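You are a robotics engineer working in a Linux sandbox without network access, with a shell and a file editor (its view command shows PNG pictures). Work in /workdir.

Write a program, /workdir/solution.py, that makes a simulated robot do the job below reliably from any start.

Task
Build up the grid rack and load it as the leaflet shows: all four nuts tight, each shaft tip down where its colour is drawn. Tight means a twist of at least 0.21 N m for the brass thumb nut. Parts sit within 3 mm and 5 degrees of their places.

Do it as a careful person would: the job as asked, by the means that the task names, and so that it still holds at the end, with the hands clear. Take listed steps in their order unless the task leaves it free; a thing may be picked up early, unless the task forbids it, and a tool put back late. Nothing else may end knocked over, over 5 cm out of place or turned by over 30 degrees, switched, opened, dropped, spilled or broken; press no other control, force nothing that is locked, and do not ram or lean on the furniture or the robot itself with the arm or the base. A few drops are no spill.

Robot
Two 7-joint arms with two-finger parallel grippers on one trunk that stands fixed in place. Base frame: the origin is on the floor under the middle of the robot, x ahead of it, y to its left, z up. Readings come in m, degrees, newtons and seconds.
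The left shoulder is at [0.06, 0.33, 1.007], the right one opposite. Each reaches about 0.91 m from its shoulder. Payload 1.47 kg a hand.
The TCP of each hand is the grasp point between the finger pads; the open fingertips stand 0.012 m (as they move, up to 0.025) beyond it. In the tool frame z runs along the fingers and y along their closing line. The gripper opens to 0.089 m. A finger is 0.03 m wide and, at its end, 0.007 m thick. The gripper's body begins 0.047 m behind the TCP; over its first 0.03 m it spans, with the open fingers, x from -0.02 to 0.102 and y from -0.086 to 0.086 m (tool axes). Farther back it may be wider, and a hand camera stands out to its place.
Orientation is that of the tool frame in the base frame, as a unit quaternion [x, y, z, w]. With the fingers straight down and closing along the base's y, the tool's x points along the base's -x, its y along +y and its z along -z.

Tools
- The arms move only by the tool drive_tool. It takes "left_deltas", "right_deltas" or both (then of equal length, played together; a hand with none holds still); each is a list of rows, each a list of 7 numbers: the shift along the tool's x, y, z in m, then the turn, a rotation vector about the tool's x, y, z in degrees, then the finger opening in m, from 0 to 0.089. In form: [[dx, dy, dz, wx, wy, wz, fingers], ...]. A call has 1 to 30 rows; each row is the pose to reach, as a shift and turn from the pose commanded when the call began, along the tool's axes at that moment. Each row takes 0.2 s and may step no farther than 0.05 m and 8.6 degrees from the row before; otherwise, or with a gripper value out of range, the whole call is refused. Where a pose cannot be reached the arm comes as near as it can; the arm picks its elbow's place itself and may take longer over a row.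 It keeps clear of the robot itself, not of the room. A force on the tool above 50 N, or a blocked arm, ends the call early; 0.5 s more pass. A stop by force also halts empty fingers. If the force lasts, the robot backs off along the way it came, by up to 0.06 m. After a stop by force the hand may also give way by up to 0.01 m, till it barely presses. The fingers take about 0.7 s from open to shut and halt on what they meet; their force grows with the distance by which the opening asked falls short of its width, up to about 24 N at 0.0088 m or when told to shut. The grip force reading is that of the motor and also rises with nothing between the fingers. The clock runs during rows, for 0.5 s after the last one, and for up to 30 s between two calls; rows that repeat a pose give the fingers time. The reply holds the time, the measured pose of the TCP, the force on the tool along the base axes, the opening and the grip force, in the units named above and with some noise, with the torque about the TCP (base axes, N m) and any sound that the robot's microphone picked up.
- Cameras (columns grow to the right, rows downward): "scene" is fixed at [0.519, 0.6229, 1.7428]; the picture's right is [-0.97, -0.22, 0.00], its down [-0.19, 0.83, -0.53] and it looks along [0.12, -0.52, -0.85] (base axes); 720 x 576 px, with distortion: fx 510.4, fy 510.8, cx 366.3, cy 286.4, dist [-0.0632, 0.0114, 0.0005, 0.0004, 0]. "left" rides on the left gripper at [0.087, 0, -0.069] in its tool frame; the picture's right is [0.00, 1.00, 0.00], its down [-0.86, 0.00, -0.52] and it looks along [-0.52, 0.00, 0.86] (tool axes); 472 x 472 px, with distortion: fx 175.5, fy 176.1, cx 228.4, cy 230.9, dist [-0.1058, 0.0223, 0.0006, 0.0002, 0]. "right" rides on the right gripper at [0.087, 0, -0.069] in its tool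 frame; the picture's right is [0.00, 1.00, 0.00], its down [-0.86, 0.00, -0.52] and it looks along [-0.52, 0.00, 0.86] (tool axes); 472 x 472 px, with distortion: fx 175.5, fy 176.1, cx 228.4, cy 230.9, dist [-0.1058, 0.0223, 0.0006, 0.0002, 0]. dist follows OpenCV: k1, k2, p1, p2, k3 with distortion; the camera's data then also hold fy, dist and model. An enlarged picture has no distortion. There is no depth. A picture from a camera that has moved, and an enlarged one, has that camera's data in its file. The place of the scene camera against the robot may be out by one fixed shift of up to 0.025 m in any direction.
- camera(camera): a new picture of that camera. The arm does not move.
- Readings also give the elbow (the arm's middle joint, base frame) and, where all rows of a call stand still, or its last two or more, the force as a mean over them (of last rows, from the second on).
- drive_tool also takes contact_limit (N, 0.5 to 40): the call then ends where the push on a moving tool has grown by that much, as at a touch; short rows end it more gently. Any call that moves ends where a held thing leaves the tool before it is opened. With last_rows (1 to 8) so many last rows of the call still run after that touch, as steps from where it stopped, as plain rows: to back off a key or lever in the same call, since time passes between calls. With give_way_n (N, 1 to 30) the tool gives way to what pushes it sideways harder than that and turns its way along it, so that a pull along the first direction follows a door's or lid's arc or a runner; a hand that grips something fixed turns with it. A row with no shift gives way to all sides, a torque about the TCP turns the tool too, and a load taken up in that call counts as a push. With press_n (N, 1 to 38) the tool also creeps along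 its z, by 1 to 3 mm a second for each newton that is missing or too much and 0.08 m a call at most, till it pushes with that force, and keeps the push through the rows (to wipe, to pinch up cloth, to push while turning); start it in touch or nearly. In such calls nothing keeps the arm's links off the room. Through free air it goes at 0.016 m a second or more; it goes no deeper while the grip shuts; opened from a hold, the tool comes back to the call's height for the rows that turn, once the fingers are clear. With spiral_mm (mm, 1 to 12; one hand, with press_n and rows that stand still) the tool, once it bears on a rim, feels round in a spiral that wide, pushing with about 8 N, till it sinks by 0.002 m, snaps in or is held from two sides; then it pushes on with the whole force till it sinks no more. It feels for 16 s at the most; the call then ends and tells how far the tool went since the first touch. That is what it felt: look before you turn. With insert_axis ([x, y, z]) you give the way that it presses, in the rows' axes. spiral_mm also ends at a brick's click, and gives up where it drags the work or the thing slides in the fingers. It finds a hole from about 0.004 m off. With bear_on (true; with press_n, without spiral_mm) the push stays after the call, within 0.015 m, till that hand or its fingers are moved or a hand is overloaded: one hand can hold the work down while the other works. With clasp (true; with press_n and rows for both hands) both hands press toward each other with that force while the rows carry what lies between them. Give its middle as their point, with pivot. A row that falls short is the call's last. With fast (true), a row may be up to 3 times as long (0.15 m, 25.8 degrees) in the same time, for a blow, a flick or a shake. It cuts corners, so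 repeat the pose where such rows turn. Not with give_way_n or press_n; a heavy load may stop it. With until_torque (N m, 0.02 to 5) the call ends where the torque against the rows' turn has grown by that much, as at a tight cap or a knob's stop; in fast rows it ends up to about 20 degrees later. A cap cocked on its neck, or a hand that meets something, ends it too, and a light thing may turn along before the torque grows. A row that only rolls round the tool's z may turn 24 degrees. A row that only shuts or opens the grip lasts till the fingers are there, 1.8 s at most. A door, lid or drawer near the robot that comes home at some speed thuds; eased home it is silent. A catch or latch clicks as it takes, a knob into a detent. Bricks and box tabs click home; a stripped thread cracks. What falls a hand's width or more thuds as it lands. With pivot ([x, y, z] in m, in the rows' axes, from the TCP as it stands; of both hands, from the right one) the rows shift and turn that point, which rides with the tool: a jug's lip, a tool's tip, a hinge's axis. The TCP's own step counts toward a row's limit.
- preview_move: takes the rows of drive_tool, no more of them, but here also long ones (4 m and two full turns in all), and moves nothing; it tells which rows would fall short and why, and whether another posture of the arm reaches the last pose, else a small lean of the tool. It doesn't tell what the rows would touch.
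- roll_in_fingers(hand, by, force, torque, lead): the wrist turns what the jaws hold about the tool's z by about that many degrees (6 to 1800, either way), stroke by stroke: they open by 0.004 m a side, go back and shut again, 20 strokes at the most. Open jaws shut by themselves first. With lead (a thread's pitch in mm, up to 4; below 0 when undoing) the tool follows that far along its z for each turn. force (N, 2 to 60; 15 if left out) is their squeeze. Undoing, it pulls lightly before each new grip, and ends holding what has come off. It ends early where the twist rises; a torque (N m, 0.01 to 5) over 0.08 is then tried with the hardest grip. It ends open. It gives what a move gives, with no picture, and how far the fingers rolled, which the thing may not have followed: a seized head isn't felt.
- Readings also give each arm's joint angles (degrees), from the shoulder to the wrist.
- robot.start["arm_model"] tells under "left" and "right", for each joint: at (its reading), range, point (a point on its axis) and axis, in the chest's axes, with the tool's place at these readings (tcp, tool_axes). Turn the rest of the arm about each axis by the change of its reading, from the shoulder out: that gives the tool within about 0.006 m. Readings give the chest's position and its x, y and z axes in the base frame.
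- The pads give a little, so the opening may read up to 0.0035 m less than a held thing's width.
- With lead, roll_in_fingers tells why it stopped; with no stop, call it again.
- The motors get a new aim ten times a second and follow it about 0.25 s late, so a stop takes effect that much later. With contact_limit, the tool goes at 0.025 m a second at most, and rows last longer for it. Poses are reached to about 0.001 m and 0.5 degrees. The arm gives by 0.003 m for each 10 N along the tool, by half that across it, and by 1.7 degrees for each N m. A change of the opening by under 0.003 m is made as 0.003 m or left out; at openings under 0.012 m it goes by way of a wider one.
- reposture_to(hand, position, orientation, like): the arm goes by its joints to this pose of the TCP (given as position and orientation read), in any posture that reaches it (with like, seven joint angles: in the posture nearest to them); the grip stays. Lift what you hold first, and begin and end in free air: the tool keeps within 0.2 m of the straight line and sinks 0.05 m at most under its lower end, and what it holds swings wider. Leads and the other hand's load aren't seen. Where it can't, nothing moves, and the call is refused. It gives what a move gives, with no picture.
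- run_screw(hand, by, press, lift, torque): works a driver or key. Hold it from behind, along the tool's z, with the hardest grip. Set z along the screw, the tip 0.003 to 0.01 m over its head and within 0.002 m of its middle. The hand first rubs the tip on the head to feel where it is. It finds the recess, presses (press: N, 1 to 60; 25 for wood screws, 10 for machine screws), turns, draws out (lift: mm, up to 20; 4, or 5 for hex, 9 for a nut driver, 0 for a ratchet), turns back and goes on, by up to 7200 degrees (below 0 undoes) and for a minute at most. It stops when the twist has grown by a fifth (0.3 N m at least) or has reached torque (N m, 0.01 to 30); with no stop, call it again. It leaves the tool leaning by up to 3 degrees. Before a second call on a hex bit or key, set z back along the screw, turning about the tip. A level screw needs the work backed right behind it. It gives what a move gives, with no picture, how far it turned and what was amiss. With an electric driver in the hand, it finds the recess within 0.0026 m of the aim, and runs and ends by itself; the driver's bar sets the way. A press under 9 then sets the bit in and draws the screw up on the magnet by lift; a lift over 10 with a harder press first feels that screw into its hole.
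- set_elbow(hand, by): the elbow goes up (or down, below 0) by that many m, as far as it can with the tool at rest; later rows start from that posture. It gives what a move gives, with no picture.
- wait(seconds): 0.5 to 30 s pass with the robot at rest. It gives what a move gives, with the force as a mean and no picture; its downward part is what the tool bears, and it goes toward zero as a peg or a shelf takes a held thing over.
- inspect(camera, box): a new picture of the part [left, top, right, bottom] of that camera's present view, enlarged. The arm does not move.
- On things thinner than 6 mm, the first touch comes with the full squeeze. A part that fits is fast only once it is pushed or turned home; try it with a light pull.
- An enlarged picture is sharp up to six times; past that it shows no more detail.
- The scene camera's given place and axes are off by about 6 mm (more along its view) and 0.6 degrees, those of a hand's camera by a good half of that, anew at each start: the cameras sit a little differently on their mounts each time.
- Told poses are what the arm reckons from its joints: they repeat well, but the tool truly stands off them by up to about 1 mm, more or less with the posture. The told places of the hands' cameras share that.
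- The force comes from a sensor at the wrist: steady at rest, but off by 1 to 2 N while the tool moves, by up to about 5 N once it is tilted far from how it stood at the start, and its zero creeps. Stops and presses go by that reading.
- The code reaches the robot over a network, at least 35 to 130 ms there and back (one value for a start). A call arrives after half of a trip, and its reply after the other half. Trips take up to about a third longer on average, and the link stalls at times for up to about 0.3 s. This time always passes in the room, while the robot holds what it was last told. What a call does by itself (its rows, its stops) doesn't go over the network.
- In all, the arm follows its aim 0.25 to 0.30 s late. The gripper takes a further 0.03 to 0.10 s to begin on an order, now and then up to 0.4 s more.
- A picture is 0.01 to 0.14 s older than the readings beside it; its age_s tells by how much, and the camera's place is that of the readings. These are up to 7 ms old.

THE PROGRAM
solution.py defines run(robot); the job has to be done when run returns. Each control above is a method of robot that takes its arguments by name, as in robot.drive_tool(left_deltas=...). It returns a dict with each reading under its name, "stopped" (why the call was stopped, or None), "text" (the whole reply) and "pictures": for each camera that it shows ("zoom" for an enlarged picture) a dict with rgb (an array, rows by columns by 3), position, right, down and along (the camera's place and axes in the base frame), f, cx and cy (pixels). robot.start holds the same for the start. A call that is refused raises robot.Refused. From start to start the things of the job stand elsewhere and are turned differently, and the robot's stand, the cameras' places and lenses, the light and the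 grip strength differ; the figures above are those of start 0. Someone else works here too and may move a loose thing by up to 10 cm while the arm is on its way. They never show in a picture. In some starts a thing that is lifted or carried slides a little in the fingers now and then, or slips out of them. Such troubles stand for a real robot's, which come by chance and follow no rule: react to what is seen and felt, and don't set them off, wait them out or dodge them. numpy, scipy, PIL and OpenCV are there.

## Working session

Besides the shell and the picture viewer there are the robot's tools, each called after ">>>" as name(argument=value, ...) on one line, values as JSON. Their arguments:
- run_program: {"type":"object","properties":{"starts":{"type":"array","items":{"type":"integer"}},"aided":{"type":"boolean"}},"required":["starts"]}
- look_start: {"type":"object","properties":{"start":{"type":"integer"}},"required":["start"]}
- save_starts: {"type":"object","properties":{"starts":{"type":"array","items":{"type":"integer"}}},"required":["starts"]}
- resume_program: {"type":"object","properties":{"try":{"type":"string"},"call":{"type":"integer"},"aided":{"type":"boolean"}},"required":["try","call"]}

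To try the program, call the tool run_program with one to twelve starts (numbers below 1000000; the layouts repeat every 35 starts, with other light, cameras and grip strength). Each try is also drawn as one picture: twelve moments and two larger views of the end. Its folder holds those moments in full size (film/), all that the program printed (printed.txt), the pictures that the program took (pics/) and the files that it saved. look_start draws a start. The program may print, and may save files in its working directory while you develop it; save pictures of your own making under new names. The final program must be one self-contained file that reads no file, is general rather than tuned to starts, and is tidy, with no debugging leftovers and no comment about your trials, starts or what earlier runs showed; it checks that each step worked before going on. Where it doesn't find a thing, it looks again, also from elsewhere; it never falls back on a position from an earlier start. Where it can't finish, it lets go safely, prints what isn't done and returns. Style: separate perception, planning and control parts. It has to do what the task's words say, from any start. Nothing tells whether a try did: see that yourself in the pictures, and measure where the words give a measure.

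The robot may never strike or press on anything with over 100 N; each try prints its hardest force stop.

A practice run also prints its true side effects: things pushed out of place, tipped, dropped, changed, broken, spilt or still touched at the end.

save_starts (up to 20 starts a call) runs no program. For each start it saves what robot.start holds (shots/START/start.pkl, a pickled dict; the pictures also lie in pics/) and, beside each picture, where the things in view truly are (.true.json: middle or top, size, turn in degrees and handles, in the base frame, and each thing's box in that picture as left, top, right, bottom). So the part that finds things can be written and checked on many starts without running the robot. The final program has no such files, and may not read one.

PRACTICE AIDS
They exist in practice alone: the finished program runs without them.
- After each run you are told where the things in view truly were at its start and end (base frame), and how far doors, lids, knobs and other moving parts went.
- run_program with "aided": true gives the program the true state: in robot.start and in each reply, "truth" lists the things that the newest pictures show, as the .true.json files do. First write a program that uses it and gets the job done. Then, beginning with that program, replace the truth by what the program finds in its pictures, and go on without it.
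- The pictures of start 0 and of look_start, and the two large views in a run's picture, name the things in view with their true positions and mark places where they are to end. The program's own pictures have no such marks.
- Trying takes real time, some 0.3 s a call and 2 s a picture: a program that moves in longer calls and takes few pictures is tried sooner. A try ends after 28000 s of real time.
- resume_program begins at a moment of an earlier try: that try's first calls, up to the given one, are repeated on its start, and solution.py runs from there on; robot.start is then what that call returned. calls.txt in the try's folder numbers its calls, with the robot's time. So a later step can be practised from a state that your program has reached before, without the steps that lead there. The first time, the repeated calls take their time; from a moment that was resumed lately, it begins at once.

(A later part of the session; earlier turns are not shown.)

```bash
cd /workdir; sed -n 1,370p src/e_job.py
```

```text
# ---------------------------------------------------------------------------
# The job
# ---------------------------------------------------------------------------
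WORK_AREA = np.array([0.72, 0.0, 0.78])
# Views are given by the swing round the target and the slant from straight down.
CALIBRATION_VIEWS = [(0, 10), (45, 25), (60, 15), (0, 3), (-60, 15), (-45, 25)]
MEASURING_VIEWS = [(50, 28), (-50, 28)]
LOOKOUTS = list(itertools.product((-0.1, 0.12), (-0.52, -0.26, 0.0, 0.26, 0.52)))
PLATE_SLOPES = [(x, y) for y in (0, 9, -9, 20, -20) for x in (0, 9, -9, 18, -18, 27, -27, 36, -36, 45, -45)]
TRIES = 8


class Cell:
    """The robot at its bench: looking round, and keeping track of the things."""

    def __init__(self, robot):
        self.link = Link(robot)
        self.bench = Bench(upright(WORK_AREA, 0.0))
        self.bench.fixtures["unseen"] = [slab(self.bench.rack, (0.3, 0.7), -TABLE_DEPTH, 0.17)]
        self.hands = {side: Hand(self.link, side, self.bench) for side in SIDES}
        self.models = [hand.model for hand in self.hands.values()]
        self.eyes = {name: Eye(self.link, name, self.hands) for name in (*SIDES, "scene")}
        self.racks = {}
        self.colours = None
        self.blind_spots = []

    def park(self, side):
        hand, aside = self.hands[side], 1 if side == "left" else -1
        rest = tool_at(hand.model.shoulder + [0.32, aside * 0.14, 0.11], aside * 20, 15)
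        if np.linalg.norm(hand.pose.p - rest.p) > 0.02:
            hand.travel([rest])

    def use(self, side):
        """The hand of one side, with the other out of its way and the rack as this arm measures it."""
        self.park(SIDES[1 - SIDES.index(side)])
        self.bench.rack = self.racks.get(side, self.bench.rack)
        return self.hands[side]

    def side_of(self, point):
        return "left" if point[1] > 0 else "right"

    def look(self, side, target, radius, swing=0.0, slant=5.0, distance=0.35):
        hand = self.use(side)
        hand.travel([viewpoint(hand.model, target, swing, slant, distance, self.bench)], FULL_OPENING)
        return self.eyes[side].zoom(target, radius)

    def survey(self):
        self.bench.loose = []
        self.spot_rack()
        for side in reversed(SIDES):
            self.calibrate(side)
            self.scan(side)
            if self.colours is None:
                self.read_leaflet(side)
        if self.colours is None:
            raise Failure("the leaflet could not be read")
        self.bench.enter_holders()
        del self.bench.fixtures["unseen"]

    def spot_rack(self):
        """Finds the rack roughly: with the scene camera, past the parked arms, then with the hands' cameras."""
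        def views():
            yield self.eyes["scene"].view()
            for side in SIDES:
                self.park(side)
            yield self.eyes["scene"].view()
            for side in SIDES:
                yield self.look(side, WORK_AREA, 0.4, distance=0.45)

        for view in views():
            rack = find_rack(view, WORK_AREA, (0.25, 0.45), 0.12, np.arange(-44, 45, 4))
            if rack is not None:
                self.bench.rack = rack
                self.bench.fixtures["unseen"] = [slab(rack, (0.25, 0.55), -TABLE_DEPTH, 0.13)]
                return
        raise Failure("the rack was not found")

    def calibrate(self, side):
        """Measures the rack, and how the hand's camera sits, from all round."""
        rack, views = None, []
        for swing, slant in CALIBRATION_VIEWS:
            views.append(self.look(side, self.bench.rack.p, 0.17, swing, slant))
            rack = rack or find_rack(views[-1], self.bench.rack.p, (0.05, 0.05), 0.04,
                                     heading(self.bench.rack.R[:, 0]) + np.arange(-8, 9, 4))
            self.bench.rack = rack or self.bench.rack
        mount, rack, quality = calibrate(views, self.bench.rack)
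        if quality < 0.4:
            raise Failure(f"the {side} camera did not make out the rack")
        eye = self.eyes[side]
        eye.mount, eye.cast = mount, eye.cast * colour_cast(views, rack)
        self.racks[side] = self.bench.rack = rack

    def read_leaflet(self, side):
        """Reads the colours from the leaflet's view from above, and notes where its board stands."""
        eye = self.eyes[side]
        self.look(side, self.bench.at(0.25, -0.1, 0), 0.2, slant=40, distance=0.45)
        for y, x in itertools.product((-0.15, -0.35, 0.05, 0.25, 0.45), (0.25, 0.12)):
            view = eye.zoom(self.bench.at(x, y, 0.02), 0.17)
            found = find_map(view)
            if found:
                view = eye.zoom(view.at_height(found[1], self.bench.table + MAP_HEIGHT).mean(0), 0.07)
                again = find_map(view)
                if again and again[0] == found[0]:
                    self.colours = again[0]
                    board = leaflet_frame(view, again[1], self.bench.table)
                    self.bench.fixtures["leaflet"] = [slab(board, LEAFLET_HALF, -0.01, 0.004)]
                    return

    def scan(self, side):
        """Looks over the rack and over one side of it for the parts as they are laid out."""
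        bench = self.bench
        for y in (0.0, 0.32 if side == "left" else -0.32):
            middle = bench.at(-0.02, y, -0.03)
            view = self.look(side, middle, 0.27, slant=10, distance=0.4)
            bench.enter(find_nuts(view, bench.table))
            if y < 0:
                bench.enter(find_shafts(view, bench.rack.p[2]))
            if y > 0:
                tops = np.append(middle[:2], bench.table + SPACER_STAND_HEIGHT + SPACER_LENGTH)
                bench.enter(find_spacers(view, tops, (0.27, 0.27)))
                plate = find_plate(view, np.append(middle[:2], bench.table), (0.15, 0.15), [PLATE_STAND_HEIGHT + PLATE_THICKNESS])
                bench.loose += [] if plate is None else [Part(PLATE, plate)]

    def examine(self, side, kind, centre, radius):
        """A part of a kind that is not yet known, lying in any way near centre; or None."""
        bench, first = self.bench, self.look(side, centre, radius)
        if kind == PLATE:
            plate = find_plate(self.eyes[side].view(), centre, (0.14, 0.16), np.arange(-0.03, 0.17, 0.02), PLATE_SLOPES)
            return None if plate is None else Part(PLATE, plate)

        def unexplained(view):
            return [seen for seen in sightings(view, kind, centre, radius, bench.table) if not bench.explains(seen, kind)]

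        if not unexplained(first):
            return None
        views = [first] + [self.look(side, centre, radius, swing, slant) for swing, slant in MEASURING_VIEWS]
        for sighting in itertools.chain(*(unexplained(view)[:4] for view in views)):
            part = measure(views, kind, sighting, bench.table)
            if part is not None and part in apart(bench.built + bench.loose + [part]):
                return part
        return None

    def seek(self, kind, near):
        """Looks for a part of a kind, first where it was last and then all over the table; whether it was found."""
        bench = self.bench
        lookouts = sorted((bench.at(x, y, 0) for x, y in LOOKOUTS), key=lambda point: np.linalg.norm((point - near)[:2]))
        for centre in [np.append(near[:2], bench.rack.p[2]), *lookouts]:
            part = self.examine(self.side_of(centre), kind, centre, 0.18)
            if part is not None:
                bench.loose.insert(0, part)
                return True
        return False

    def seek_lost(self):
        while self.bench.lost:
            part = self.bench.lost[-1]
            self.seek(part.kind, part.middle)
            self.bench.lost.pop()

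    def stock(self, kind):
        """The loose parts of a kind, the last found first; looks for one if none is known."""
        if not any(part.kind == kind for part in self.bench.loose) and not self.seek(kind, self.bench.at(0, 0.3, 0)):
            raise Failure(f"no {kind.name} was found")
        return [part for part in self.bench.loose if part.kind == kind]

    def stud_top(self, side, corner):
        """A stud's top as the hand's camera sees it from where it is."""
        guess = self.bench.at(*corner, STUD_HEIGHT)
        top = locate(self.eyes[side].zoom(guess, 0.015), STUD_OUTLINE, guess, 0.004)
        return guess if top is None or np.linalg.norm(top - guess) > 0.004 else top

    def top_near(self, side, kind, guess, within, rise, plugged=False):
        """The middle of an upright part's top face as the hand's camera sees it from where it is, or None."""
        view = self.eyes[side].zoom(guess, kind.stretches[0][2] + within + 0.005)
        return find_top(view, kind, guess, within, rise, plugged)


class Handler(Cell):
    """Taking loose parts up and setting them down."""

    def workable(self, part, grips, onward):
        """One of the first grips that an arm can easily go on from, and its way; onward gives the poses to follow."""
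        solids, best, least = self.bench.solids(part), (None, None), 50.0
        for rank, grip in enumerate(grips[:30]):
            hand = self.hands[grip.side]
            way = [grip.approach, grip.pose, grip.approach, *onward(grip)]
            strain = rank + hand.model.best_posture(way, solids, hand.joints)[1]
            if strain < least:
                best, least = (grip, way), strain
            if least < rank + 8:
                break
        return best

    def close_look(self, side, part):
        """The part as the hand's camera sees it from where it is. It counts as lost till it is in the fingers.

        A part that was missed here before, and then found in the same place, is only hidden from this side."""
        eye = self.eyes[side]
        seen = refit(eye.view() if part.kind == PLATE else eye.zoom(part.middle, part.kind.length / 2 + 0.025), part)
        self.bench.loose.remove(part)
        self.bench.lost.append(part)
        if seen is None and all(np.linalg.norm(part.middle - spot) > 0.005 for spot in self.blind_spots):
            self.blind_spots.append(part.middle)
            raise Failure(f"the {part.kind.name} was not where it had been")
        return seen or part

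    def grasp(self, part, grip, way):
        """Shuts a hand on a part; gives the hand."""
        hand = self.use(grip.side)
        hand.travel(way, grip.opening)
        seen = self.close_look(grip.side, part)
        change = compose(seen.pose, inverse(part.pose))
        approach, pose = compose(change, grip.approach), compose(change, grip.pose)
        hand.settle(approach, 0.001)
        if hand.feel_to(pose, 4.0, 0.005) > 0.004 or not hand.shut_on(grip.width):
            hand.fingers(grip.opening)
            hand.float_to(approach, step=0.01)
            raise Failure(f"the fingers missed the {part.kind.name}")
        self.bench.lost.remove(part)
        hand.hold(part.kind, compose(pose, grip.held))
        return hand

    def pick(self, part, grip, way):
        """Takes a part up and lifts it off what it lies on; gives the hand."""
        hand = self.grasp(part, grip, way)
        axis = hand.load.pose.R[:, 2]
        upright_rod = part.kind not in (NUT, PLATE) and axis[2] > 0.6
        hand.glide(shifted(hand.aim, axis * 0.042 if upright_rod else UP * (0.008 if part.kind == NUT else 0.03)), step=0.008)
        return hand

    def fetch(self, part, choice, onward, sides=SIDES):
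        """Picks a part up by one of these holds; where none will do, moves it to a better place instead."""
        models = [self.hands[side].model for side in sides]
        grip, way = self.workable(part, free_grips(models, part, choice, self.bench) if choice else [], onward)
        if grip is None:
            self.rearrange(part)
            raise Failure(f"the {part.kind.name} had to be moved first")
        return self.pick(part, grip, way)

    def rearrange(self, part):
        """Moves a part to the front of the rack, turned as near as can be to the way it is wanted."""
        pairs = transfers(self.models, part, self.bench)
        downs = {id(grip): down for grip, down in pairs}
        grip, way = self.workable(part, [grip for grip, _ in pairs], lambda grip: [shifted(downs[id(grip)], UP * 0.1), downs[id(grip)]])
        if grip is not None:
            self.put_down(self.pick(part, grip, way), downs[id(grip)], grip.opening)
        elif part.kind == NUT and abs(part.lean - 90) > 75:
            self.drag(part)
        else:
            raise Failure(f"there is no room to take the {part.kind.name}")

    def restore_plate(self, plate):
        """Lifts the grid plate back onto its stand, or slides it there where only outer holes have room."""
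        model, stand = self.hands["left"].model, self.bench.plate_stand
        options = [] if stand is None else shifting_grips(model, plate, self.bench)
        grip, way = self.workable(plate, options, lambda grip: [compose(stand, inverse(grip.held))])
        if grip is None:
            raise Failure("there is no room to take the grid plate")
        if np.linalg.norm(grip.held.p) < 0.04:
            self.unload(self.pick(plate, grip, way))
        else:
            hand = self.grasp(plate, grip, way)
            hand.move(shifted(way[-1], UP * 0.002), step=0.005, angle=2.0, contact_limit=20.0)
            hand.let_go(PLATE_OPENING, UP * 0.05)

    def put_down(self, hand, down, opening):
        hand.carry(shifted(down, UP * 0.015), down)
        hand.feel_to(shifted(down, -UP * 0.004), 3.0, 0.002)
        hand.let_go(opening, UP * 0.05)
        self.seek_lost()

    def drag(self, nut):
        """Hooks a fingertip into a nut's bore and draws it to where there is more room."""
        drags = nut_drags(self.models, nut, self.bench)
        if not drags:
            raise Failure("there is no room to move a nut")
        drag = drags[0]
        hand = self.use(drag.side)
        hand.travel([shifted(drag.pose, UP * 0.03), drag.pose, shifted(drag.pose, drag.shift)], drag.opening)
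        over = shifted(drag.pose, self.close_look(drag.side, nut).middle - nut.middle + UP * 0.01)
        hand.settle(over, 0.0004)
        hand.feel_to(shifted(over, -UP * 0.016), 3.0, 0.001)
        hand.wipe(drag.shift, 6.0)
        hand.float_to(shifted(hand.pose, UP * 0.033), step=0.01)
        self.seek_lost()

    def measure_held(self, hand):
        """Finds the round part in a hand; whether it lies there about as it was thought to."""
        eye, load = self.eyes[hand.side], hand.load
        seen = None
        if load.lean < 8 and unit(at(hand.pose, *CAMERA_IN_TOOL) - load.pose.p)[2] > 0.8:
            seen = find_end_on(eye.zoom(load.pose.p, load.kind.stretches[0][2] + 0.012), load)
        seen = seen or find_held(eye.zoom((load.pose.p + hand.pose.p) / 2, 0.06), load, hand.pose)
        if seen is None:
            raise Failure(f"the {load.kind.name} is not seen in the hand")
        hand.hold(load.kind, seen.pose)
        return np.linalg.norm(seen.pose.p - load.pose.p) < 0.006 and np.linalg.norm(seen.pose.R[:, 2] - load.pose.R[:, 2]) < 0.05

    def present(self, hand, stations):
        """Brings the load to the first of the stations that suit the way it lies in the fingers when it gets there."""
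        for _ in range(3):
            way = stations(hand.held.pose)
            if room(hand.model, stacked(way), hand.opening, self.bench).min() < 0 and self.unload(hand):
                raise Failure("a part had slid too far in the fingers")
            hand.carry(*way)
            if self.measure_held(hand):
                return
        raise Failure(f"the {hand.held.kind.name} keeps sliding in the fingers")

    def unload(self, hand):
        """Sets what a hand holds down, the grid plate on its stand; whether there was a place for it."""
        if hand.held.kind == PLATE:
            stand, opening = self.bench.plate_stand, PLATE_OPENING
            down = stand and compose(stand, inverse(hand.held.pose))
        else:
            opening = min(FULL_OPENING, hand.opening + 0.016)
            down, _ = set_down(hand.model, hand.load, hand.held.pose, opening, self.bench)
        if down is not None:
            self.put_down(hand, down, opening)
        return down is not None

    def persist(self, step, *arguments):
        """Repeats a step till it succeeds. A part that it fails with twice in the hand is set down and taken anew."""
        stuck = 0
        for tries_left in reversed(range(TRIES)):
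            try:
                for hand in self.hands.values():
                    if hand.held and stuck > 1:
                        self.unload(hand)
                return step(*arguments)
            except Failure:
                if not tries_left:
                    raise
                stuck = stuck + 1 if self.holder() else 0
                self.back_off()
        return None

    def stand_clear(self):
        """Sets down what the hands hold and takes them away from the bench."""
        for _ in range(3):
            with contextlib.suppress(Failure):
                for hand in self.hands.values():
                    if hand.held and not self.unload(hand):
                        hand.feel_to(shifted(hand.pose, -UP * 0.25))
                        hand.let_go(FULL_OPENING, UP * 0.05)
                for side in SIDES:
                    self.park(side)
                return

    def holder(self):
        return next((hand for hand in self.hands.values() if hand.held), None)

    def back_off(self):
        """Lifts the empty hands away from whatever lies near their fingers."""
        for hand in self.hands.values():
            if not hand.held and hand.pose.p[2] < self.bench.table + 0.25:
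                hand.float_to(*rising(hand.model, hand.pose, hand.pose.p[2] + 0.06), step=0.015)


class Job(Handler):
    """The leaflet's steps. A place is the middle of a built-in part's top face, in the rack's frame."""

    def install(self, kind, place, fit):
        """Fits a part of a kind, unless one has got to the place by itself, and checks that it sits there."""
        if not self.holder():
            if self.arrived(kind, place):
                return
            self.seek_lost()
            if self.arrived(kind, place):
                return
```

```bash
cd /workdir; sed -n 370,670p src/e_job.py
```

```text
                return
        fit(kind, place)
        if not self.arrived(kind, place):
            raise Failure(f"the {kind.name} does not sit in its place")

    def arrived(self, kind, place):
        """Whether a part that was let go or lost near a place sits there; it then counts as built in."""
        bench, goal = self.bench, self.bench.at(*place)
        for parts in (bench.lost, bench.loose):
            for part in parts:
                if part.kind == kind and np.linalg.norm((part.pose.p - goal)[:2]) < 0.04 and part.pose.p[2] > goal[2] - 0.02:
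                    pose = self.deck_pose(goal) if kind == PLATE else self.seated_pose(kind, place)
                    if pose is not None:
                        parts.remove(part)
                        bench.built.append(Part(kind, pose))
                        return True
        return False

    def seated_pose(self, kind, place):
        """The frame of the round part at a place, or None; a nut may still stand high on its thread."""
        side = min(SIDES, key=lambda side: np.linalg.norm(self.hands[side].pose.p - self.bench.at(*place)))
        hand, goal = self.use(side), self.bench.at(*place)
        if np.linalg.norm((hand.pose.p - goal)[:2]) > 0.03 or not 0.01 < hand.pose.p[2] - goal[2] < 0.07:
            hand.travel([tool_at(goal + UP * 0.05, hand.model.bearing(goal), 50)], HEAD_OPENING)
        play = 0.006 if kind == NUT else 0.0
        top = self.top_near(side, kind, goal + UP * play, 0.006, 0.012, plugged=True)
        if top is None or np.linalg.norm((top - goal)[:2]) > 0.005 or abs(top[2] - goal[2] - play) > 0.005 + play:
            return None
        return upright(top, 0.0)

    def deck_pose(self, goal):
        """The frame of the grid plate if it lies on the spacers, else None; seen as the shafts' caps will be."""
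        hand, deck = self.use("left"), Pose(goal, self.bench.rack.R)
        hand.travel([tool_at(goal + UP * (HEAD_LENGTH + 0.03), hand.model.bearing(goal), 50)], HEAD_OPENING)
        found = fit_plate(self.eyes["left"].zoom(goal, 0.17), [deck])
        if found is None or np.linalg.norm(found.p - goal) > 0.007 or angle_between(found.R, deck.R) > 2.5:
            return None
        return upright(np.append(found.p[:2], goal[2]), heading(found.R[:, 0]))

    def free_nuts(self):
        """Moves the nuts that the finished rack would shut in."""
        for _ in range(TRIES):
            self.seek_lost()
            finished = self.bench.finished()
            shut_in = [nut for nut in self.bench.loose if nut.kind == NUT and nut.pose.p[0] > finished.rack.p[0]
                       and nut_space(self.models, nut, finished) < 0.004]
            if not shut_in:
                return
            self.rearrange(shut_in[0])

    def fit_spacer(self, kind, place):
        def stations(model, held):
            stud = self.bench.at(*place[:2], STUD_HEIGHT)
            over = standing(held, stud + UP * (SPACER_LENGTH + 0.005), model.bearing(stud))
            return [shifted(over, UP * 0.012 - level(model.bearing(stud)) * 0.03), over, shifted(over, -UP * (STUD_HEIGHT + 0.004))]

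        hand = self.holder()
        if hand is None:
            spacer = min(self.stock(SPACER), key=lambda part: (self.on_peg(part), part.pose.p[1]))
            hand = self.fetch(spacer, SPACER_HOLDS, lambda grip: stations(self.hands[grip.side].model, grip.held))
        self.present(hand, functools.partial(stations, hand.model))
        stud = self.stud_top(hand.side, place[:2])
        yaw = hand.model.bearing(stud)
        over = standing(hand.held.pose, stud + UP * (SPACER_LENGTH + 0.005), yaw)
        hand.glide(shifted(over, UP * 0.008), step=0.012)
        over = hand.feel_in(over, search_pattern(yaw, 0.002, 2), 0.014, 0.004, 4.0)
        seat = shifted(over, -UP * (STUD_HEIGHT + 0.005))
        if not any(hand.feel_to(seat, limit, 0.005) < 0.01 for limit in (7.0, 12.0)):
            hand.float_to(over, shifted(over, UP * 0.012), step=0.01)
            raise Failure("the spacer did not slide down the stud")
        hand.let_go(SPACER_OPENING, UP * 0.06)

    def on_peg(self, spacer):
        return spacer.lean < 1 and abs(spacer.pose.p[2] - self.bench.table - SPACER_STAND_HEIGHT - SPACER_LENGTH) < 0.002

    def fit_plate(self, kind, place):
        bench = self.bench
        hand = self.use("left")

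        def stations(held):
            over = plate_over_studs(bench.rack, plate_pitch(hand.model, held, bench.rack))
            return [compose(plate, inverse(held)) for plate in (shifted(over, bench.rack.R @ (-0.02, 0.05, 0.022)), over)]

        if hand.held is None:
            plate = self.stock(PLATE)[0]
            grip = fitting_grip(hand.model, plate, bench)
            if grip is None:
                self.restore_plate(plate)
                raise Failure("the grid plate had to be moved first")
            self.pick(plate, grip, [grip.approach, grip.pose, shifted(grip.pose, UP * 0.17), *stations(grip.held)])
        self.measure_held_plate(hand)
        hand.carry(*stations(hand.held.pose))
        shift = np.mean([self.stud_top("left", corner) - bench.at(*corner, STUD_HEIGHT) for corner in CORNERS if corner[1] < 0], axis=0)
        self.measure_held_plate(hand)
        hand.glide(shifted(stations(hand.held.pose)[1], shift + UP * 0.004), step=0.012)
        self.measure_held_plate(hand)
        pitch = plate_pitch(hand.model, hand.held.pose, bench.rack)
        over = hand.feel_in(shifted(stations(hand.held.pose)[1], shift), search_pattern(0.0, 0.0015, 2), 0.013 + pitch * 0.0026, 0.003, 4.0)
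        seat = Pose(np.append(compose(over, hand.held.pose).p[:2], bench.at(*place)[2] - 0.002), bench.rack.R)
        hand.move(compose(seat, inverse(hand.held.pose)), step=0.002, angle=1.0, contact_limit=8.0)
        hand.let_go(PLATE_OPENING, -hand.pose.R[:, 2] * 0.05)

    def measure_held_plate(self, hand):
        """Finds the grid plate in a hand, where it may have swung about the closing line."""
        load, tool = hand.load.pose, hand.pose
        swings = sorted(range(-42, 43, 7), key=abs)
        plate = fit_plate(self.eyes[hand.side].view(), [turned(load, load.p, tool.R[:, 1], swing) for swing in swings])
        if plate is None:
            raise Failure("the grid plate is not seen in the hand")
        hand.hold(PLATE, plate)

    def start_nut(self, kind, place):
        def stations(model, held):
            stud = self.bench.at(*place[:2], STUD_HEIGHT)
            over = standing(held, stud + UP * (NUT_HEIGHT + 0.004), model.bearing(stud))
            return [shifted(over, UP * 0.015 - level(model.bearing(stud)) * 0.025), over, shifted(over, -UP * 0.012)]

        hand = self.holder()
        if hand is None:
            nut = min(self.stock(NUT), key=lambda nut: (nut.lean < 15 and nut_space(self.models, nut, self.bench) < 0.004,
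                                                        -nut.pose.p[1] * np.sign(place[1])))
            hand = self.fetch(nut, NUT_HOLDS if nut.lean < 15 else None, lambda grip: stations(self.hands[grip.side].model, grip.held))
        self.present(hand, functools.partial(stations, hand.model))
        stud = self.stud_top(hand.side, place[:2])
        yaw = hand.model.bearing(stud)
        over = standing(hand.held.pose, stud + UP * (NUT_HEIGHT + 0.004), yaw)
        hand.glide(shifted(over, UP * 0.008), step=0.012)
        hand.feel_in(over, search_pattern(yaw, 0.0012, 2), 0.012, 0.004, 3.0)
        hand.let_go(NUT_OPENING, UP * 0.035)

    def tighten(self, place):
        """Turns the nut at a place till, three strokes running, the twist is more than it has to be or the pads slip."""
        side = "left" if place[1] > 0 else "right"
        hand, bench = self.use(side), self.bench
        foot = bench.at(*place[:2], DECK_HEIGHT + NUT_PAD_HEIGHT)
        axes = turning_axes(hand.model, foot, bench)
        if axes is None:
            raise Failure("a nut is out of reach")
        yaw, tilt, half = axes

        def pose(swing, rise=0.0):
            return tool_at(foot + UP * rise, yaw + swing, tilt, nut_pads(tilt))

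        def sweep(start, end, opening):
            return [(pose(swing), opening) for swing in np.linspace(start, end, int(abs(end - start) / 8) + 2)[1:]]

        hand.travel([pose(0, 0.035), *(pose(swing) for swing in np.linspace(-half, half, 7))], NUT_OPENING)
        foot = np.append(self.stud_top(side, place[:2])[:2], foot[2])
        hand.settle(pose(0, 0.035), 0.001)
        if hand.feel_to(pose(0), 4.0) > 0.0025:
            raise Failure("the fingers did not get down beside the nut")
        hand.drive(sweep(0.0, -half, NUT_OPENING) + [(pose(-half), NUT_OPENING)] * 3)
        idle = hand.reading("ft_torque")[2]
        now, hits, total = -half, 0, 0.0
        while hits < 3 and total < 9 * 360:
            hand.drive([(hand.aim, NUT_OPENING), *sweep(now, half, NUT_OPENING), (pose(half), 0.0)])
            twist = float(np.clip(0.0095 * hand.reading("grasp_force"), 0.22, 0.3))
            stopped = hand.drive(sweep(half, -half, 0.0), until_torque=twist)
            now = wrapped(heading(hand.aim.R[:, 0]) - yaw)
            total += half - now
            firm = (not hits or half - now < 45) if stopped else hand.reading("ft_torque")[2] - idle > 0.12
            hits = hits + 1 if firm else 0
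        hand.drive([(hand.aim, NUT_OPENING), *sweep(now, 0.0, NUT_OPENING)])
        hand.glide(pose(0, 0.035))
        top = self.top_near(side, NUT, bench.at(*place), 0.004, 0.012, plugged=True)
        if hits < 3 or top is None or top[2] > bench.at(*place)[2] + 0.004:
            raise Failure("the nut is not tight on the grid plate")

    def load_shaft(self, kind, place):
        """The right hand takes a lying shaft by its body and stands it up; the left takes it by its head."""
        left, right = self.hands["left"], self.hands["right"]
        self.bench.rack = self.racks["left"]
        seat = self.cell_seat(place)
        wanted = head_hold(left.model, seat)

        def stations(held):
            seated = standing(held, seat, left.model.bearing(seat))
            return [shifted(seated, UP * (SHAFT_LENGTH - HEAD_LENGTH + 0.012)), seated]

        if self.holder() is None:
            shaft = min(self.stock(kind), key=lambda part: (self.in_tray(part), -part.pose.p[1]))
            if shaft.lean < 30:
                self.fetch(shaft, HEAD_HOLDS, lambda grip: stations(grip.held), ["left"])
            else:
                self.fetch(shaft, BODY_HOLDS, lambda grip: [shifted(grip.pose, UP * 0.1), handover(
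                    right.model, left.model, grip.held, wanted, self.bench.without(shaft))], ["right"])
        if right.held:
            self.pass_shaft(wanted, stations(wanted))
        self.present(left, stations)
        self.insert_shaft(*stations(left.held.pose))
        self.centre_shaft(kind, seat, wanted)

    def in_tray(self, shaft):
        return abs(shaft.lean - 90) < 1 and abs(shaft.pose.p[2] - self.bench.rack.p[2]) < 0.002

    def cell_seat(self, place):
        """Where a shaft's cap is to be: over the middle of the grid plate's hole."""
        return at(next(part.pose for part in self.bench.built if part.kind == PLATE), *place[:2], HEAD_LENGTH)

    def pass_shaft(self, wanted, onward):
        left, right, bench = self.hands["left"], self.hands["right"], self.bench
        kind = right.held.kind
        self.present(right, lambda held: [handover(right.model, left.model, held, wanted, bench)])
        right.settle(standing(right.held.pose, right.load.pose.p, heading(right.pose.R[:, 1]) + 90), 0.001)
        taken = standing(wanted, right.load.pose.p, heading(right.pose.R[:, 1]) + 90 - HANDOVER_ANGLE)
        bench.rack = self.racks["left"]
        bench.fixtures["giver"] = [*part_solids(right.load), slab(right.pose, (0.11, 0.07), -0.3, -0.04)]
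        try:
            left.travel([shifted(taken, UP * 0.05), taken, *onward], HEAD_OPENING)
        finally:
            del bench.fixtures["giver"]
        cap = right.load.pose.p
        for rise, within in ((0.025, 0.02), (0.0, 0.008), (0.0, 0.008)):
            cap = self.top_near("left", kind, cap, within, within)
            if cap is None:
                raise Failure("the shaft's cap is not seen")
            goal = shifted(taken, cap - compose(taken, wanted).p + UP * rise)
            if np.linalg.norm(left.pose.p - goal.p) > 0.0015 and left.feel_to(goal, step=0.005) > 0.004:
                left.float_to(shifted(goal, UP * 0.05), step=0.01)
                raise Failure("the fingers did not get down beside the shaft's head")
        if not left.shut_on(2 * HEAD_RADIUS):
            left.fingers(HEAD_OPENING)
            raise Failure("the fingers missed the shaft's head")
        right.held = None
        left.hold(kind, upright(cap, 0.0))
        right.fingers(0.06)
        right.glide(withdrawn(right.pose, 0.12))

    def insert_shaft(self, over, seated):
        """Lowers the shaft into its cell; where it catches, sways its tip in the round hole to straighten it."""
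        hand = self.hands["left"]
        yaw = heading(over.R[:, 1]) + 90
        along_heading = [level(yaw) * far for far in (0.0, 0.02, -0.02, 0.04, -0.04, 0.06, -0.06)]
        hand.feel_in(over, along_heading, 0.034, 0.005, 4.0)
        entered = shifted(over, -UP * 0.034)
        hand.settle(entered)
        if hand.feel_to(shifted(seated, -UP * 0.003), step=0.005) > 0.008:
            sway = level(yaw) * (CELL_RADIUS - SHAFT_TIP[2])
            hand.float_to(entered, shifted(entered, sway), shifted(entered, -sway), entered, step=0.008)
            hand.feel_to(shifted(seated, UP * 0.032), step=0.005)
            hand.feel_in(shifted(seated, UP * 0.032), search_pattern(yaw, 0.002, 1), 0.035, 0.008, 5.0)
        hand.let_go(HEAD_OPENING, UP * 0.045)

    def centre_shaft(self, kind, seat, wanted):
        """Shifts a shaft that stands in its cell to the cell's middle."""
        hand = self.hands["left"]
        for _ in range(2):
            cap = self.top_near("left", kind, seat, 0.008, 0.008)
            if cap is None or abs(cap[2] - seat[2]) > 0.005 or np.linalg.norm((cap - seat)[:2]) < 0.001:
                return
            cap[2] = seat[2]
            grip = standing(wanted, cap, hand.model.bearing(seat))
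            hand.settle(shifted(grip, UP * 0.03))
            if hand.feel_to(grip, step=0.005) < 0.003 and hand.shut_on(2 * HEAD_RADIUS):
                hand.move(shifted(grip, UP * 0.004), shifted(grip, seat - cap + UP * 0.004), shifted(grip, seat - cap), step=0.002, rest=2)
            hand.fingers(HEAD_OPENING)
            hand.glide(shifted(grip, UP * 0.045), step=0.015)

    def load_cell(self, index):
        self.install(SHAFTS[self.colours[index]], (*CELLS[index], DECK_HEIGHT + HEAD_LENGTH), self.load_shaft)

    def review(self):
        """Looks once more at each shaft's cap on the finished rack."""
        self.look("left", self.bench.at(0, 0, DECK_HEIGHT + HEAD_LENGTH), 0.15, distance=0.22)
        for colour, cell in zip(self.colours, CELLS):
            seat = self.bench.at(*cell, DECK_HEIGHT + HEAD_LENGTH)
            cap = self.top_near("left", SHAFTS[colour], seat, 0.008, 0.0)
            if cap is None or np.linalg.norm(cap - seat) > 0.004:
                raise Failure(f"a {colour} shaft is no longer seen in its place")

    def steps(self):
        """The leaflet's steps in their order, each as what it does, a method and its arguments."""
        yield "find the parts and read the leaflet", self.survey, ()
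        yield "move the nuts out from behind the rack", self.free_nuts, ()
        for number, corner in enumerate(CORNERS, 1):
            yield f"fit spacer {number}", self.install, (SPACER, (*corner, SPACER_LENGTH), self.fit_spacer)
        yield "fit the grid plate", self.install, (PLATE, (0, 0, DECK_HEIGHT), self.fit_plate)
        for number, corner in enumerate(CORNERS, 1):
            place = (*corner, DECK_HEIGHT + NUT_HEIGHT)
            yield f"start nut {number}", self.install, (NUT, place, self.start_nut)
            yield f"tighten nut {number}", self.tighten, (place,)
        for index in range(len(CELLS)):
            yield f"load shaft {index + 1}", self.load_cell, (index,)
        yield "check the finished rack", self.review, ()

    def work(self):
        steps = self.steps()
        for name, step, arguments in steps:
            try:
                self.persist(step, *arguments)
            except Failure as failure:
                print(f"Stopped, as {failure}. Not done:", ", ".join([name, *(later[0] for later in steps)]))
        self.stand_clear()


def run(robot):
    Job(robot).work()
```

```bash
cd /workdir; cat dev/y.py; echo ------; cat dev/mock.py; echo ------; cat dev/tk.py; echo -----; cat dev/ed.py; echo ----; cat dev/lg.py dev/v.py dev/tr.py; cat src/mk.sh; ls runs
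```

```text
import traceback
def fmt(x):
    if isinstance(x,Part): return '%s%s ax%s'%(x.kind.name[:5],(x.middle*1e3).round(1).tolist(),x.pose.R[:,2].round(3).tolist())
    if isinstance(x,Kind): return x.name
    if isinstance(x,Grip): return 'G(%s %s sp%.1f m%.1f)'%(x.side,fmt(x.pose),x.space*1e3,x.merit)
    if isinstance(x,Pose): return 'P(%s z%s)'%((x.p*1e3).round(1).tolist(),x.R[:,2].round(3).tolist())
    if isinstance(x,np.ndarray): return str((x*1e3).round(1).tolist()) if x.size<=3 else 'arr'
    if isinstance(x,(list,tuple)): return '['+' '.join(fmt(y) for y in x[:6])+']'
    if isinstance(x,(float,np.floating)): return '%.4g'%x
    if isinstance(x,(str,int,type(None),np.bool_)): return str(x)
    return type(x).__name__
DEPTH=[0]
def spy(owner,name,top=False,args=True):
    g=globals(); f=g[name] if owner is None else getattr(owner,name)
    def w(*a,**k):
        if top: dbg('==',name,fmt([x for x in a[1:] if not isinstance(x,list)]))
        DEPTH[0]+=owner is None; t0=time.process_time()
        try: r=f(*a,**k)
        except Failure as e:
            if top and not getattr(e,'told',0): dbg('!!',name,e); print('!%d'%JOB.link.robot.n,str(e).replace('the ','')[:34]); e.told=1
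            raise
        finally: DEPTH[0]-=owner is None
        if DEPTH[0]==0 and not top: dbg('>>',name,fmt([x for x in a if isinstance(x,(Pose,Part,Kind)) or (isinstance(x,np.ndarray) and x.size==3)]) if args else '','->',fmt(r).replace(', ',','),'%.1fs'%(time.process_time()-t0))
        return r
    if owner is None: g[name]=w
    else: setattr(owner,name,w)
def eyed(name):
    f=getattr(Eye,name)
    def w(s,*a):
        v=f(s,*a); n=s.link.robot.n; T=s.link.readings.get('truth') or []
        d=dict(v.__dict__,rgb=cv2.imencode('.png',v.rgb.clip(0,255).astype(np.uint8))[1],told=tuple(v.told),pose=tuple(v.pose),tool=tuple(s.carrier()),truth=T,args=a,rack=tuple(JOB.bench.rack))
        with open('views.pkl','ab') as o: pickle.dump((n,d),o)
        if a and a[1]<.12:
            for t in T:
                if np.linalg.norm(np.array(t['centre'])[:2]-a[0][:2])<.025: dbg('   T',t['name'][-9:],t['centre'],'yaw',t['yaw'],'tilt',t['tilt'],t['foot_top_z'])
        return v
    setattr(Eye,name,w)
def snap(n):
    b=JOB.bench; P=lambda L:[(p.kind.name,tuple(p.pose)) for p in L]
    with open('bench.pkl','ab') as o: pickle.dump((n,dict(rack=tuple(b.rack),loose=P(b.loose),built=P(b.built),lost=P(b.lost),fix={k:[(tuple(s.frame),s.half) for s in v] for k,v in b.fixtures.items()},joints={s:h.joints for s,h in JOB.hands.items()})),o)
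def tweak(): pass
def run(robot):
    global JOB
    for n in 'locate find_top refit measure fit_plate find_plate find_spacers find_nuts find_shafts calibrate turning_axes plate_pitch leaflet_frame handover'.split(): spy(None,n,args=n in('locate','find_top','refit'))
    for n in 'survey install free_nuts drag pick rearrange put_down unload seek tighten pass_shaft insert_shaft centre_shaft review'.split(): spy(Job,n,True)
    for n in 'arrived examine workable'.split(): spy(Job,n,args=False)
    eyed('zoom'); eyed('view')
    for n in 'install','rearrange','seek':
        def mk(f):
            def w(*a): snap(JOB.link.robot.n); return f(*a)
            return w
        setattr(Job,n,mk(getattr(Job,n)))
    import builtins; globals()['print']=lambda *a,**k: builtins.print(*a,**k) if 'file' in k else builtins.print(' '.join(map(str,a))[:400 if 'Traceback' in str(a) or 'line' in str(a) else 70])
    tweak()
    JOB=Job(Log(robot))
    try: JOB.work(); print('end',len(JOB.bench.built))
    except Exception: print(traceback.format_exc()[-400:]); dbg(traceback.format_exc())
------
# kinematic stand-in for the robot: checks planning on true layouts
exec(open('/workdir/dev/tk.py').read())
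exec(''.join(open(f).read() for f in sorted(glob.glob('/workdir/src/[d-f]_*.py'))))
import sys
class Mock:
    class Refused(Exception): pass
    def __init__(s,n):
        s.start=pickle.load(open(f'/workdir/shots/{n%20}/start.pkl','rb')); s.m={k:ArmModel(s.start,k) for k in SIDES}
        s.q={k:np.array(s.start[k+'_joint angles'],float) for k in SIDES}; s.w={k:.089 for k in SIDES}; s.t=0; s.worst=[]; s.rep=0; s.width=.028
    def pose(s,k): t,R,_,_=s.m[k].forward(s.q[k][None]); return Pose(t[0],R[0])
    def reply(s,stopped=None):
        r={'stopped':stopped}
        for k in SIDES: p=s.pose(k); r.update({k+'_position':p.p,k+'_orientation':Rotation.from_matrix(p.R).as_quat(),k+'_joint angles':s.q[k],k+'_opening':s.w[k],k+'_grasp_force':25})
        return r
    def check(s,k,Q,tag):
        h=J.hands[k]; sol=J.bench.solids(); sol=[x for x in sol if not any(x is y for y in J.bench.fixtures.get('giver',[]))]
        sp=np.vstack([hand_spheres(s.w[k])]+([finger_spheres(s.w[k])] if tag!='feel' else []))
        c,r=s.m[k].all_spheres(np.array(Q),sp); g=clearance(c,r,sol)
        o=SIDES[1-SIDES.index(k)]; c2,r2=s.m[o].all_spheres(s.q[o][None],np.vstack([hand_spheres(s.w[o]),finger_spheres(s.w[o])]))
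        g2=(np.linalg.norm(c[:,:,None]-c2[0],axis=3)-r[:,None]-r2).min()
        if (g.min()<min(.004,g[0]-.001,g[-1]-.001) or g.min()<-.0015*('shaft' in STEP[0]) or g2<.004): print('   CLOSE',STEP[0],k,tag,'gap %.0f (%.0f..%.0f) other %.0f'%(g.min()*1e3,g[0]*1e3,g[-1]*1e3,g2*1e3),s.pose(k).p.round(3))
        if np.abs(np.array(Q)[:,[2,4]]).max()>125 and STEP[0] not in s.worst: s.worst.append(STEP[0])
    def drive_tool(s,left_deltas=None,right_deltas=None,**o):
        k='left' if left_deltas else 'right'; rows=left_deltas or right_deltas; p0=s.pose(k); Q=[s.q[k]]; last=np.zeros(6); assert len(rows)<=30
        for r in rows:
            assert np.linalg.norm(r[:3]-last[:3])<.05 and angle_between(*Rotation.from_rotvec([r[3:6],last[3:]],degrees=True).as_matrix())<8.6,(r,last)
            s.t+=max(.2,np.linalg.norm(r[:3]-last[:3])/.025 if 'contact_limit' in o else 0); last=np.array(r[:6])
            q,miss=s.m[k].solve(nudged(p0,np.array([*r[:3],*np.radians(r[3:6])])),s.q[k][None],8); s.q[k]=q[0]; Q.append(q[0])
        s.w[k]=rows[-1][6] or (s.width if s.w[k]>.03 or J.hands[k].held else s.w[k]); s.t+=.6
        s.check(k,Q,'feel' if o else 'move')
        if 'until_torque' in o: 
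            return s.reply('torque')
        return s.reply()
    def reposture_to(s,hand,position,orientation,like):
        s.check(hand,np.linspace(s.q[hand],like,20),'swing'); s.q[hand]=np.array(like); s.t+=5; s.rep+=1; return s.reply()
class V:
    def zoom(s,*a): return None
    def view(s): return None
STEP=['']
def refit(v,p): return p
def find_top(v,k,g,*a): return g.copy()
def locate(v,o,g,*a): return g.copy()
def fit_plate(v,g): return g[0]
def main(n,tweak=None):
    global J
    R=Mock(n); J=Job(R); J.link.readings.update(R.reply()); J.eyes={k:V() for k in J.eyes}
    for h in J.hands.values(): h.aim=h.pose
    J.bench.__dict__.update(true_bench(n).__dict__); J.colours='red blue blue red blue red'.split(); J.racks={k:J.bench.rack for k in SIDES}
    def seek(kind,near):
        if not J.bench.lost: return False
        p=J.bench.lost[-1]; J.look(J.side_of(near),near,.1)
        for sw,sl in MEASURING_VIEWS: J.look(J.side_of(near),np.append(near[:2],.78),.1,sw,sl)
        q=shifted(p.pose,DRAG.pop()) if DRAG else shifted(p.pose,UP*.004)
        print('   found',kind.name,(q.p-J.bench.rack.p).round(3),'lean',round(p.lean)); J.bench.loose.insert(0,Part(kind,pointing(q.p,q.R[:,2]))); return True
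    J.seek=seek; DRAG=[]
    global nut_drags
    nd=ND
    def nut_drags(*a):
        d=nd(*a); DRAG.extend([x.shift for x in d[:1]]); print('   drag',[(x.side,x.shift.round(3)) for x in d[:1]]); return d
    so=Hand.shut_on
    def shut(h,w): R.width=w; h.fingers(0.0); R.w[h.side]=w; J.link.readings.update(R.reply()); return True
    Hand.shut_on=shut
    if tweak: tweak(J)
    t0=time.time(); print('start',n,J.bench.rack.p); sides=''
    pk=J.pick
    def pick(p,g,w):
        nonlocal sides; sides+=g.side[0]; return pk(p,g,w)
    J.pick=pick
    for k,(name,step,args) in enumerate(J.steps()):
        STEP[0]=name.replace(' ','_')
        if k==0: continue
        if 'tighten' in name:
            pl=args[0]; sd='left' if pl[1]>0 else 'right'
            if turning_axes(J.hands[sd].model,J.bench.at(*pl[:2],DECK_HEIGHT+.003),J.bench) is None: print('   no turning axes',pl)
            continue
        def st(*a):
            try: return step(*a)
            except Failure as e: print('   !',STEP[0],e); raise
        try: J.persist(st,*args)
        except Failure as e: print('   GAVE UP'); break
    print('   done t=%.0f repostures %d flipped %s picks %s cpu %.0f'%(R.t,R.rep,R.worst,sides,time.time()-t0))
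ND=nut_drags
if __name__=='__main__':
    for n in map(int,sys.argv[1:]): main(n)
------
import pickle,time,json,os,glob
from PIL import Image
exec(''.join(open(f).read() for f in sorted(glob.glob('/workdir/src/[a-c]_*.py'))))
np.set_printoptions(precision=4, suppress=True, linewidth=160)
st=pickle.load(open('/workdir/shots/0/start.pkl','rb'))
A={s:ArmModel(st,s) for s in SIDES}
table=[slab(upright([1,0,0.74],0),(2,2),-0.1,0)]
NOB=np.zeros((0,4))
def shot_truth(n):
    seen={}
    for f in glob.glob(f'/workdir/shots/{n}/pics/*true*'):
        T=json.load(open(f)); T=T if isinstance(T,list) else T['things']
        for t in T: seen[(t['name'],tuple(t['centre']))]=t
    return list(seen.values())
def true_rack(n):
    p=[t for t in shot_truth(n%35) if 'plate' in t['name']][0]['centre']; return upright([p[0]-.01,p[1]-.33,.78],0)
def load(f,mount=None):
    d=pickle.load(open(f if f.endswith('pkl') else f+'.pkl','rb')); v=View.__new__(View); v.__dict__.update(d); v.rgb=v.rgb.astype(np.float32); v.told=Pose(*v.told); v.pose=Pose(*v.pose)
    if mount is not None: v.pose=nudged(v.told,mount)
    return v
S20=[0,1,4,5,8,9,12,15,18,19]
def v20(n,name):
    d=f'/workdir/runs/020_start{n}/'
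    def ld(k,m=None):
        v=load(d+k,m); v.centre=v.centre-.5; return v
    side=name.split('_')[0]; f=d+side+'_cal2.pkl'
    if name=='scene': return ld(name)
    if not os.path.exists(f): pickle.dump(calibrate([ld(f'{side}_c{k}') for k in range(6)],true_rack(n))[0],open(f,'wb'))
    return ld(name,pickle.load(open(f,'rb')))
def truth20(n,w): return [t for t in pickle.load(open(f'/workdir/runs/020_start{n}/truth.pkl','rb')) if w in t['name']]
def draw(v,pts,name,k=2):
    im=cv2.resize(v.rgb.clip(0,255).astype(np.uint8),None,fx=k,fy=k,interpolation=cv2.INTER_CUBIC)
    for p in v.project(pts): cv2.circle(im,tuple(int(round(x)) for x in np.clip((p+.5)*k-.5,-99,9999)),1,(0,255,0),-1)
    Image.fromarray(im).save('/workdir/pics/'+name+'.png')
def views(run):
    out={}
    with open(f'/workdir/runs/{run}/views.pkl','rb') as f:
        while True:
            try: n,d=pickle.load(f)
            except EOFError: return out
            out[n]=d
def mkview(d):
    v=View.__new__(View); v.__dict__.update(d); v.rgb=cv2.imdecode(d['rgb'],1).astype(np.float32); v.told=Pose(*v.told); v.pose=Pose(*v.pose); v.tool=Pose(*v.tool); return v
def rect(v,c,half,step,name,grid=.02):
    im,pts=v.from_above(np.array(c,float),half,step); im=np.clip(np.nan_to_num(im)**.75*4.2,0,255).astype(np.uint8)[::-1,::-1].copy(); pts=pts[::-1,::-1]
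    for ax,vals in((0,pts[:,0,0]),(1,pts[0,:,1])):
        for g in np.arange(np.ceil(vals.min()/grid)*grid,vals.max(),grid):
            k=int(np.abs(vals-g).argmin())
            if ax==0: im[k,::6]=(255,255,0); cv2.putText(im,'%d'%round(g*1e3),(0,k),0,.35,(255,255,0))
            else: im[::6,k]=(255,255,0); cv2.putText(im,'%d'%round(g*1e3),(k,10),0,.35,(255,255,0))
    Image.fromarray(im).save('/workdir/pics/'+name+'.png')
KINDS={k.name:k for k in (PLATE,SPACER,NUT,*SHAFTS.values())}
def truth_part(t):
    n=t['name']; c=np.array(t['centre'],float)
    if 'plate' in n: return Part(PLATE,upright(c+UP*.0015,t['yaw']+90))
    k=SPACER if 'spacer' in n else NUT if 'nut' in n else SHAFTS[n.split()[0]]
    ax=UP if t['tilt']<1 else level(t['yaw'])*np.sin(np.radians(t['tilt']))+UP*np.cos(np.radians(t['tilt']))
    return Part(k,pointing(c+ax*k.length/2,ax))
def true_bench(n):
    b=Bench(true_rack(n)); b.loose=apart([truth_part(t) for t in shot_truth(n) if 'plate' not in t['name']])+[truth_part(t) for t in shot_truth(n) if 'plate' in t['name']][:1]; b.enter_holders()
    b.fixtures['leaflet']=[slab(Pose(b.at(.30,-.09,.095),rotation([0,1,0],-60)),LEAFLET_HALF,-.01,.004)]
    return b
def benches(run):
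    out={}
    with open(f'/workdir/runs/{run}/bench.pkl','rb') as f:
        while True:
            try: n,d=pickle.load(f)
            except EOFError: return out
            b=Bench(Pose(*d['rack'])); P=lambda L:[Part(KINDS[k],Pose(*p)) for k,p in L]
            b.loose,b.built,b.lost=P(d['loose']),P(d['built']),P(d['lost']); b.fixtures={k:[Solid(Pose(*f_),h) for f_,h in v] for k,v in d['fix'].items()}; b.joints=d['joints']; out[n]=b
M=list(A.values())
def tsph(op,held=None):
    s=[finger_spheres(op),hand_spheres(op)]
    return np.vstack(s+[part_spheres(held)] if held else s)
import re
_c={}
def balanced(run,V,n):
    side=[m[2] for l in open(f'/workdir/runs/{run}/log.txt') for m in [re.match(r"#(\d+) (?:inspect|camera) \{'camera': '(\w+)'",l)] if m and int(m[1])==n][0]
    if (run,side) not in _c:
        ks=[int(m[1]) for l in open(f'/workdir/runs/{run}/log.txt') for m in [re.match(r"#(\d+) inspect \{'camera': '%s'"%side,l)] if m][:6]
        _c[run,side]=colour_cast([mkview(V[k]) for k in ks],true_rack(int(run.split('start')[1])))
    v=mkview(V[n]); v.rgb=(v.rgb/_c[run,side]).astype(np.float32); return v
_v20=v20
def v20(n,name):
    v=_v20(n,name); side=name.split('_')[0]
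    if (n,side) not in _c: _c[n,side]=colour_cast([_v20(n,f'{side}_c{k}') for k in range(6)],true_rack(n))
    v.rgb=(v.rgb/_c[n,side]).astype(np.float32); return v
-----
def sub(f,a,b,n=1):
    s=open(f).read(); assert s.count(a)>=1,(f,a); assert n!=1 or s.count(a)==1,(f,a,s.count(a)); open(f,'w').write(s.replace(a,b))
def cut(f,a,b,new):
    s=open(f).read(); assert s.count(a)==1,(f,a,s.count(a)); i=s.index(a); j=s.index(b,i) if b else len(s); open(f,'w').write(s[:i]+new+s[j:])
H,B,C,D,J=['/workdir/src/%s.py'%x for x in('a_head','b_see','c_plan','d_control','e_job')]
----
import sys,re
# lg.py run_start from to [width]: compact log
d,a,b=sys.argv[1],int(sys.argv[2]),int(sys.argv[3]); W=int(sys.argv[4]) if len(sys.argv)>4 else 210; n=0
for l in open(f'/workdir/runs/{d}/log.txt'):
    m=re.match(r'#(\d+)',l)
    if m: n=int(m[1])
    if a<=n<=b and not re.match(r'#\d+ (inspect|camera)',l):
        l=l.replace(', ',',').replace('drive_tool ','').replace("'","").replace('_deltas: ','').replace('contact_limit: ','cl').rstrip()
        l=re.sub(r'(?<![0-9])0\.','.',l)
        l=re.sub(r'stops so far: \d+,the hardest at \d+ N( \| )?','',l)
        if not re.match(r'>> (workable|handover|arrived|measure  -> None)',l): print(l[:W])
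# v.py run n n n ... : montage of stored views
exec(open('/workdir/dev/tk.py').read())
import sys
ims=[];W=int(os.environ.get('W',340))
for a in sys.argv[1:]:
    if 'start' in a: V=views(a); continue
    im=cv2.resize(mkview(V[int(a)]).rgb.clip(0,255).astype(np.uint8),(W,W),interpolation=cv2.INTER_AREA); cv2.putText(im,a,(4,14),0,.5,(255,255,0)); ims.append(im)
c=int(os.environ.get('C',4)); c=min(c,len(ims)); ims+=[ims[0]*0]*(-len(ims)%c)
Image.fromarray(np.vstack([np.hstack(ims[k:k+c]) for k in range(0,len(ims),c)])).save('/workdir/pics/a.png')
# tr.py run [word] [from to]: changes of true poses over the views
exec(open('/workdir/dev/tk.py').read())
import sys
V=views(sys.argv[1]); w=sys.argv[2] if len(sys.argv)>2 else ''; a,b=map(int,sys.argv[3:5]) if len(sys.argv)>3 else (0,9999); seen=set()
for n,d in V.items():
    for t in d['truth']:
        k=(t['name'],tuple(np.round(t['centre'],3)),round(t['yaw']/3),round(t['tilt']))
        if k not in seen:
            seen.add(k)
            if w in t['name'] and n>max(a,50) and n<=b: print(n,t['name'][-10:],t['centre'],t['yaw'],t['tilt'])
cd /workdir/src
if [ -n "$1" ]; then cat [a-f]_*.py ../dev/dbg.py ../dev/$1 > ../solution.py; else cat [a-f]_*.py > ../solution.py; fi
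python3 -m py_compile ../solution.py
002_start0
003_start0
004_start0
005_start0
006_start0
007_start2
007_start3
007_start35
008_start2
009_start2
010_start2
011_start2
012_start2
013_start2
014_start2
015_start2
016_start2
017_start2
018_start2
019_start2
020_start0
020_start1
020_start12
020_start15
020_start18
020_start19
020_start4
020_start5
020_start8
020_start9
021_start0
021_start12
021_start2
022_start0
022_start12
022_start15
022_start3
022_start5
022_start6
023_start0
023_start1
023_start15
023_start18
023_start4
023_start5
023_start8
023_start9
024_start0
025_start8
026_start8
```

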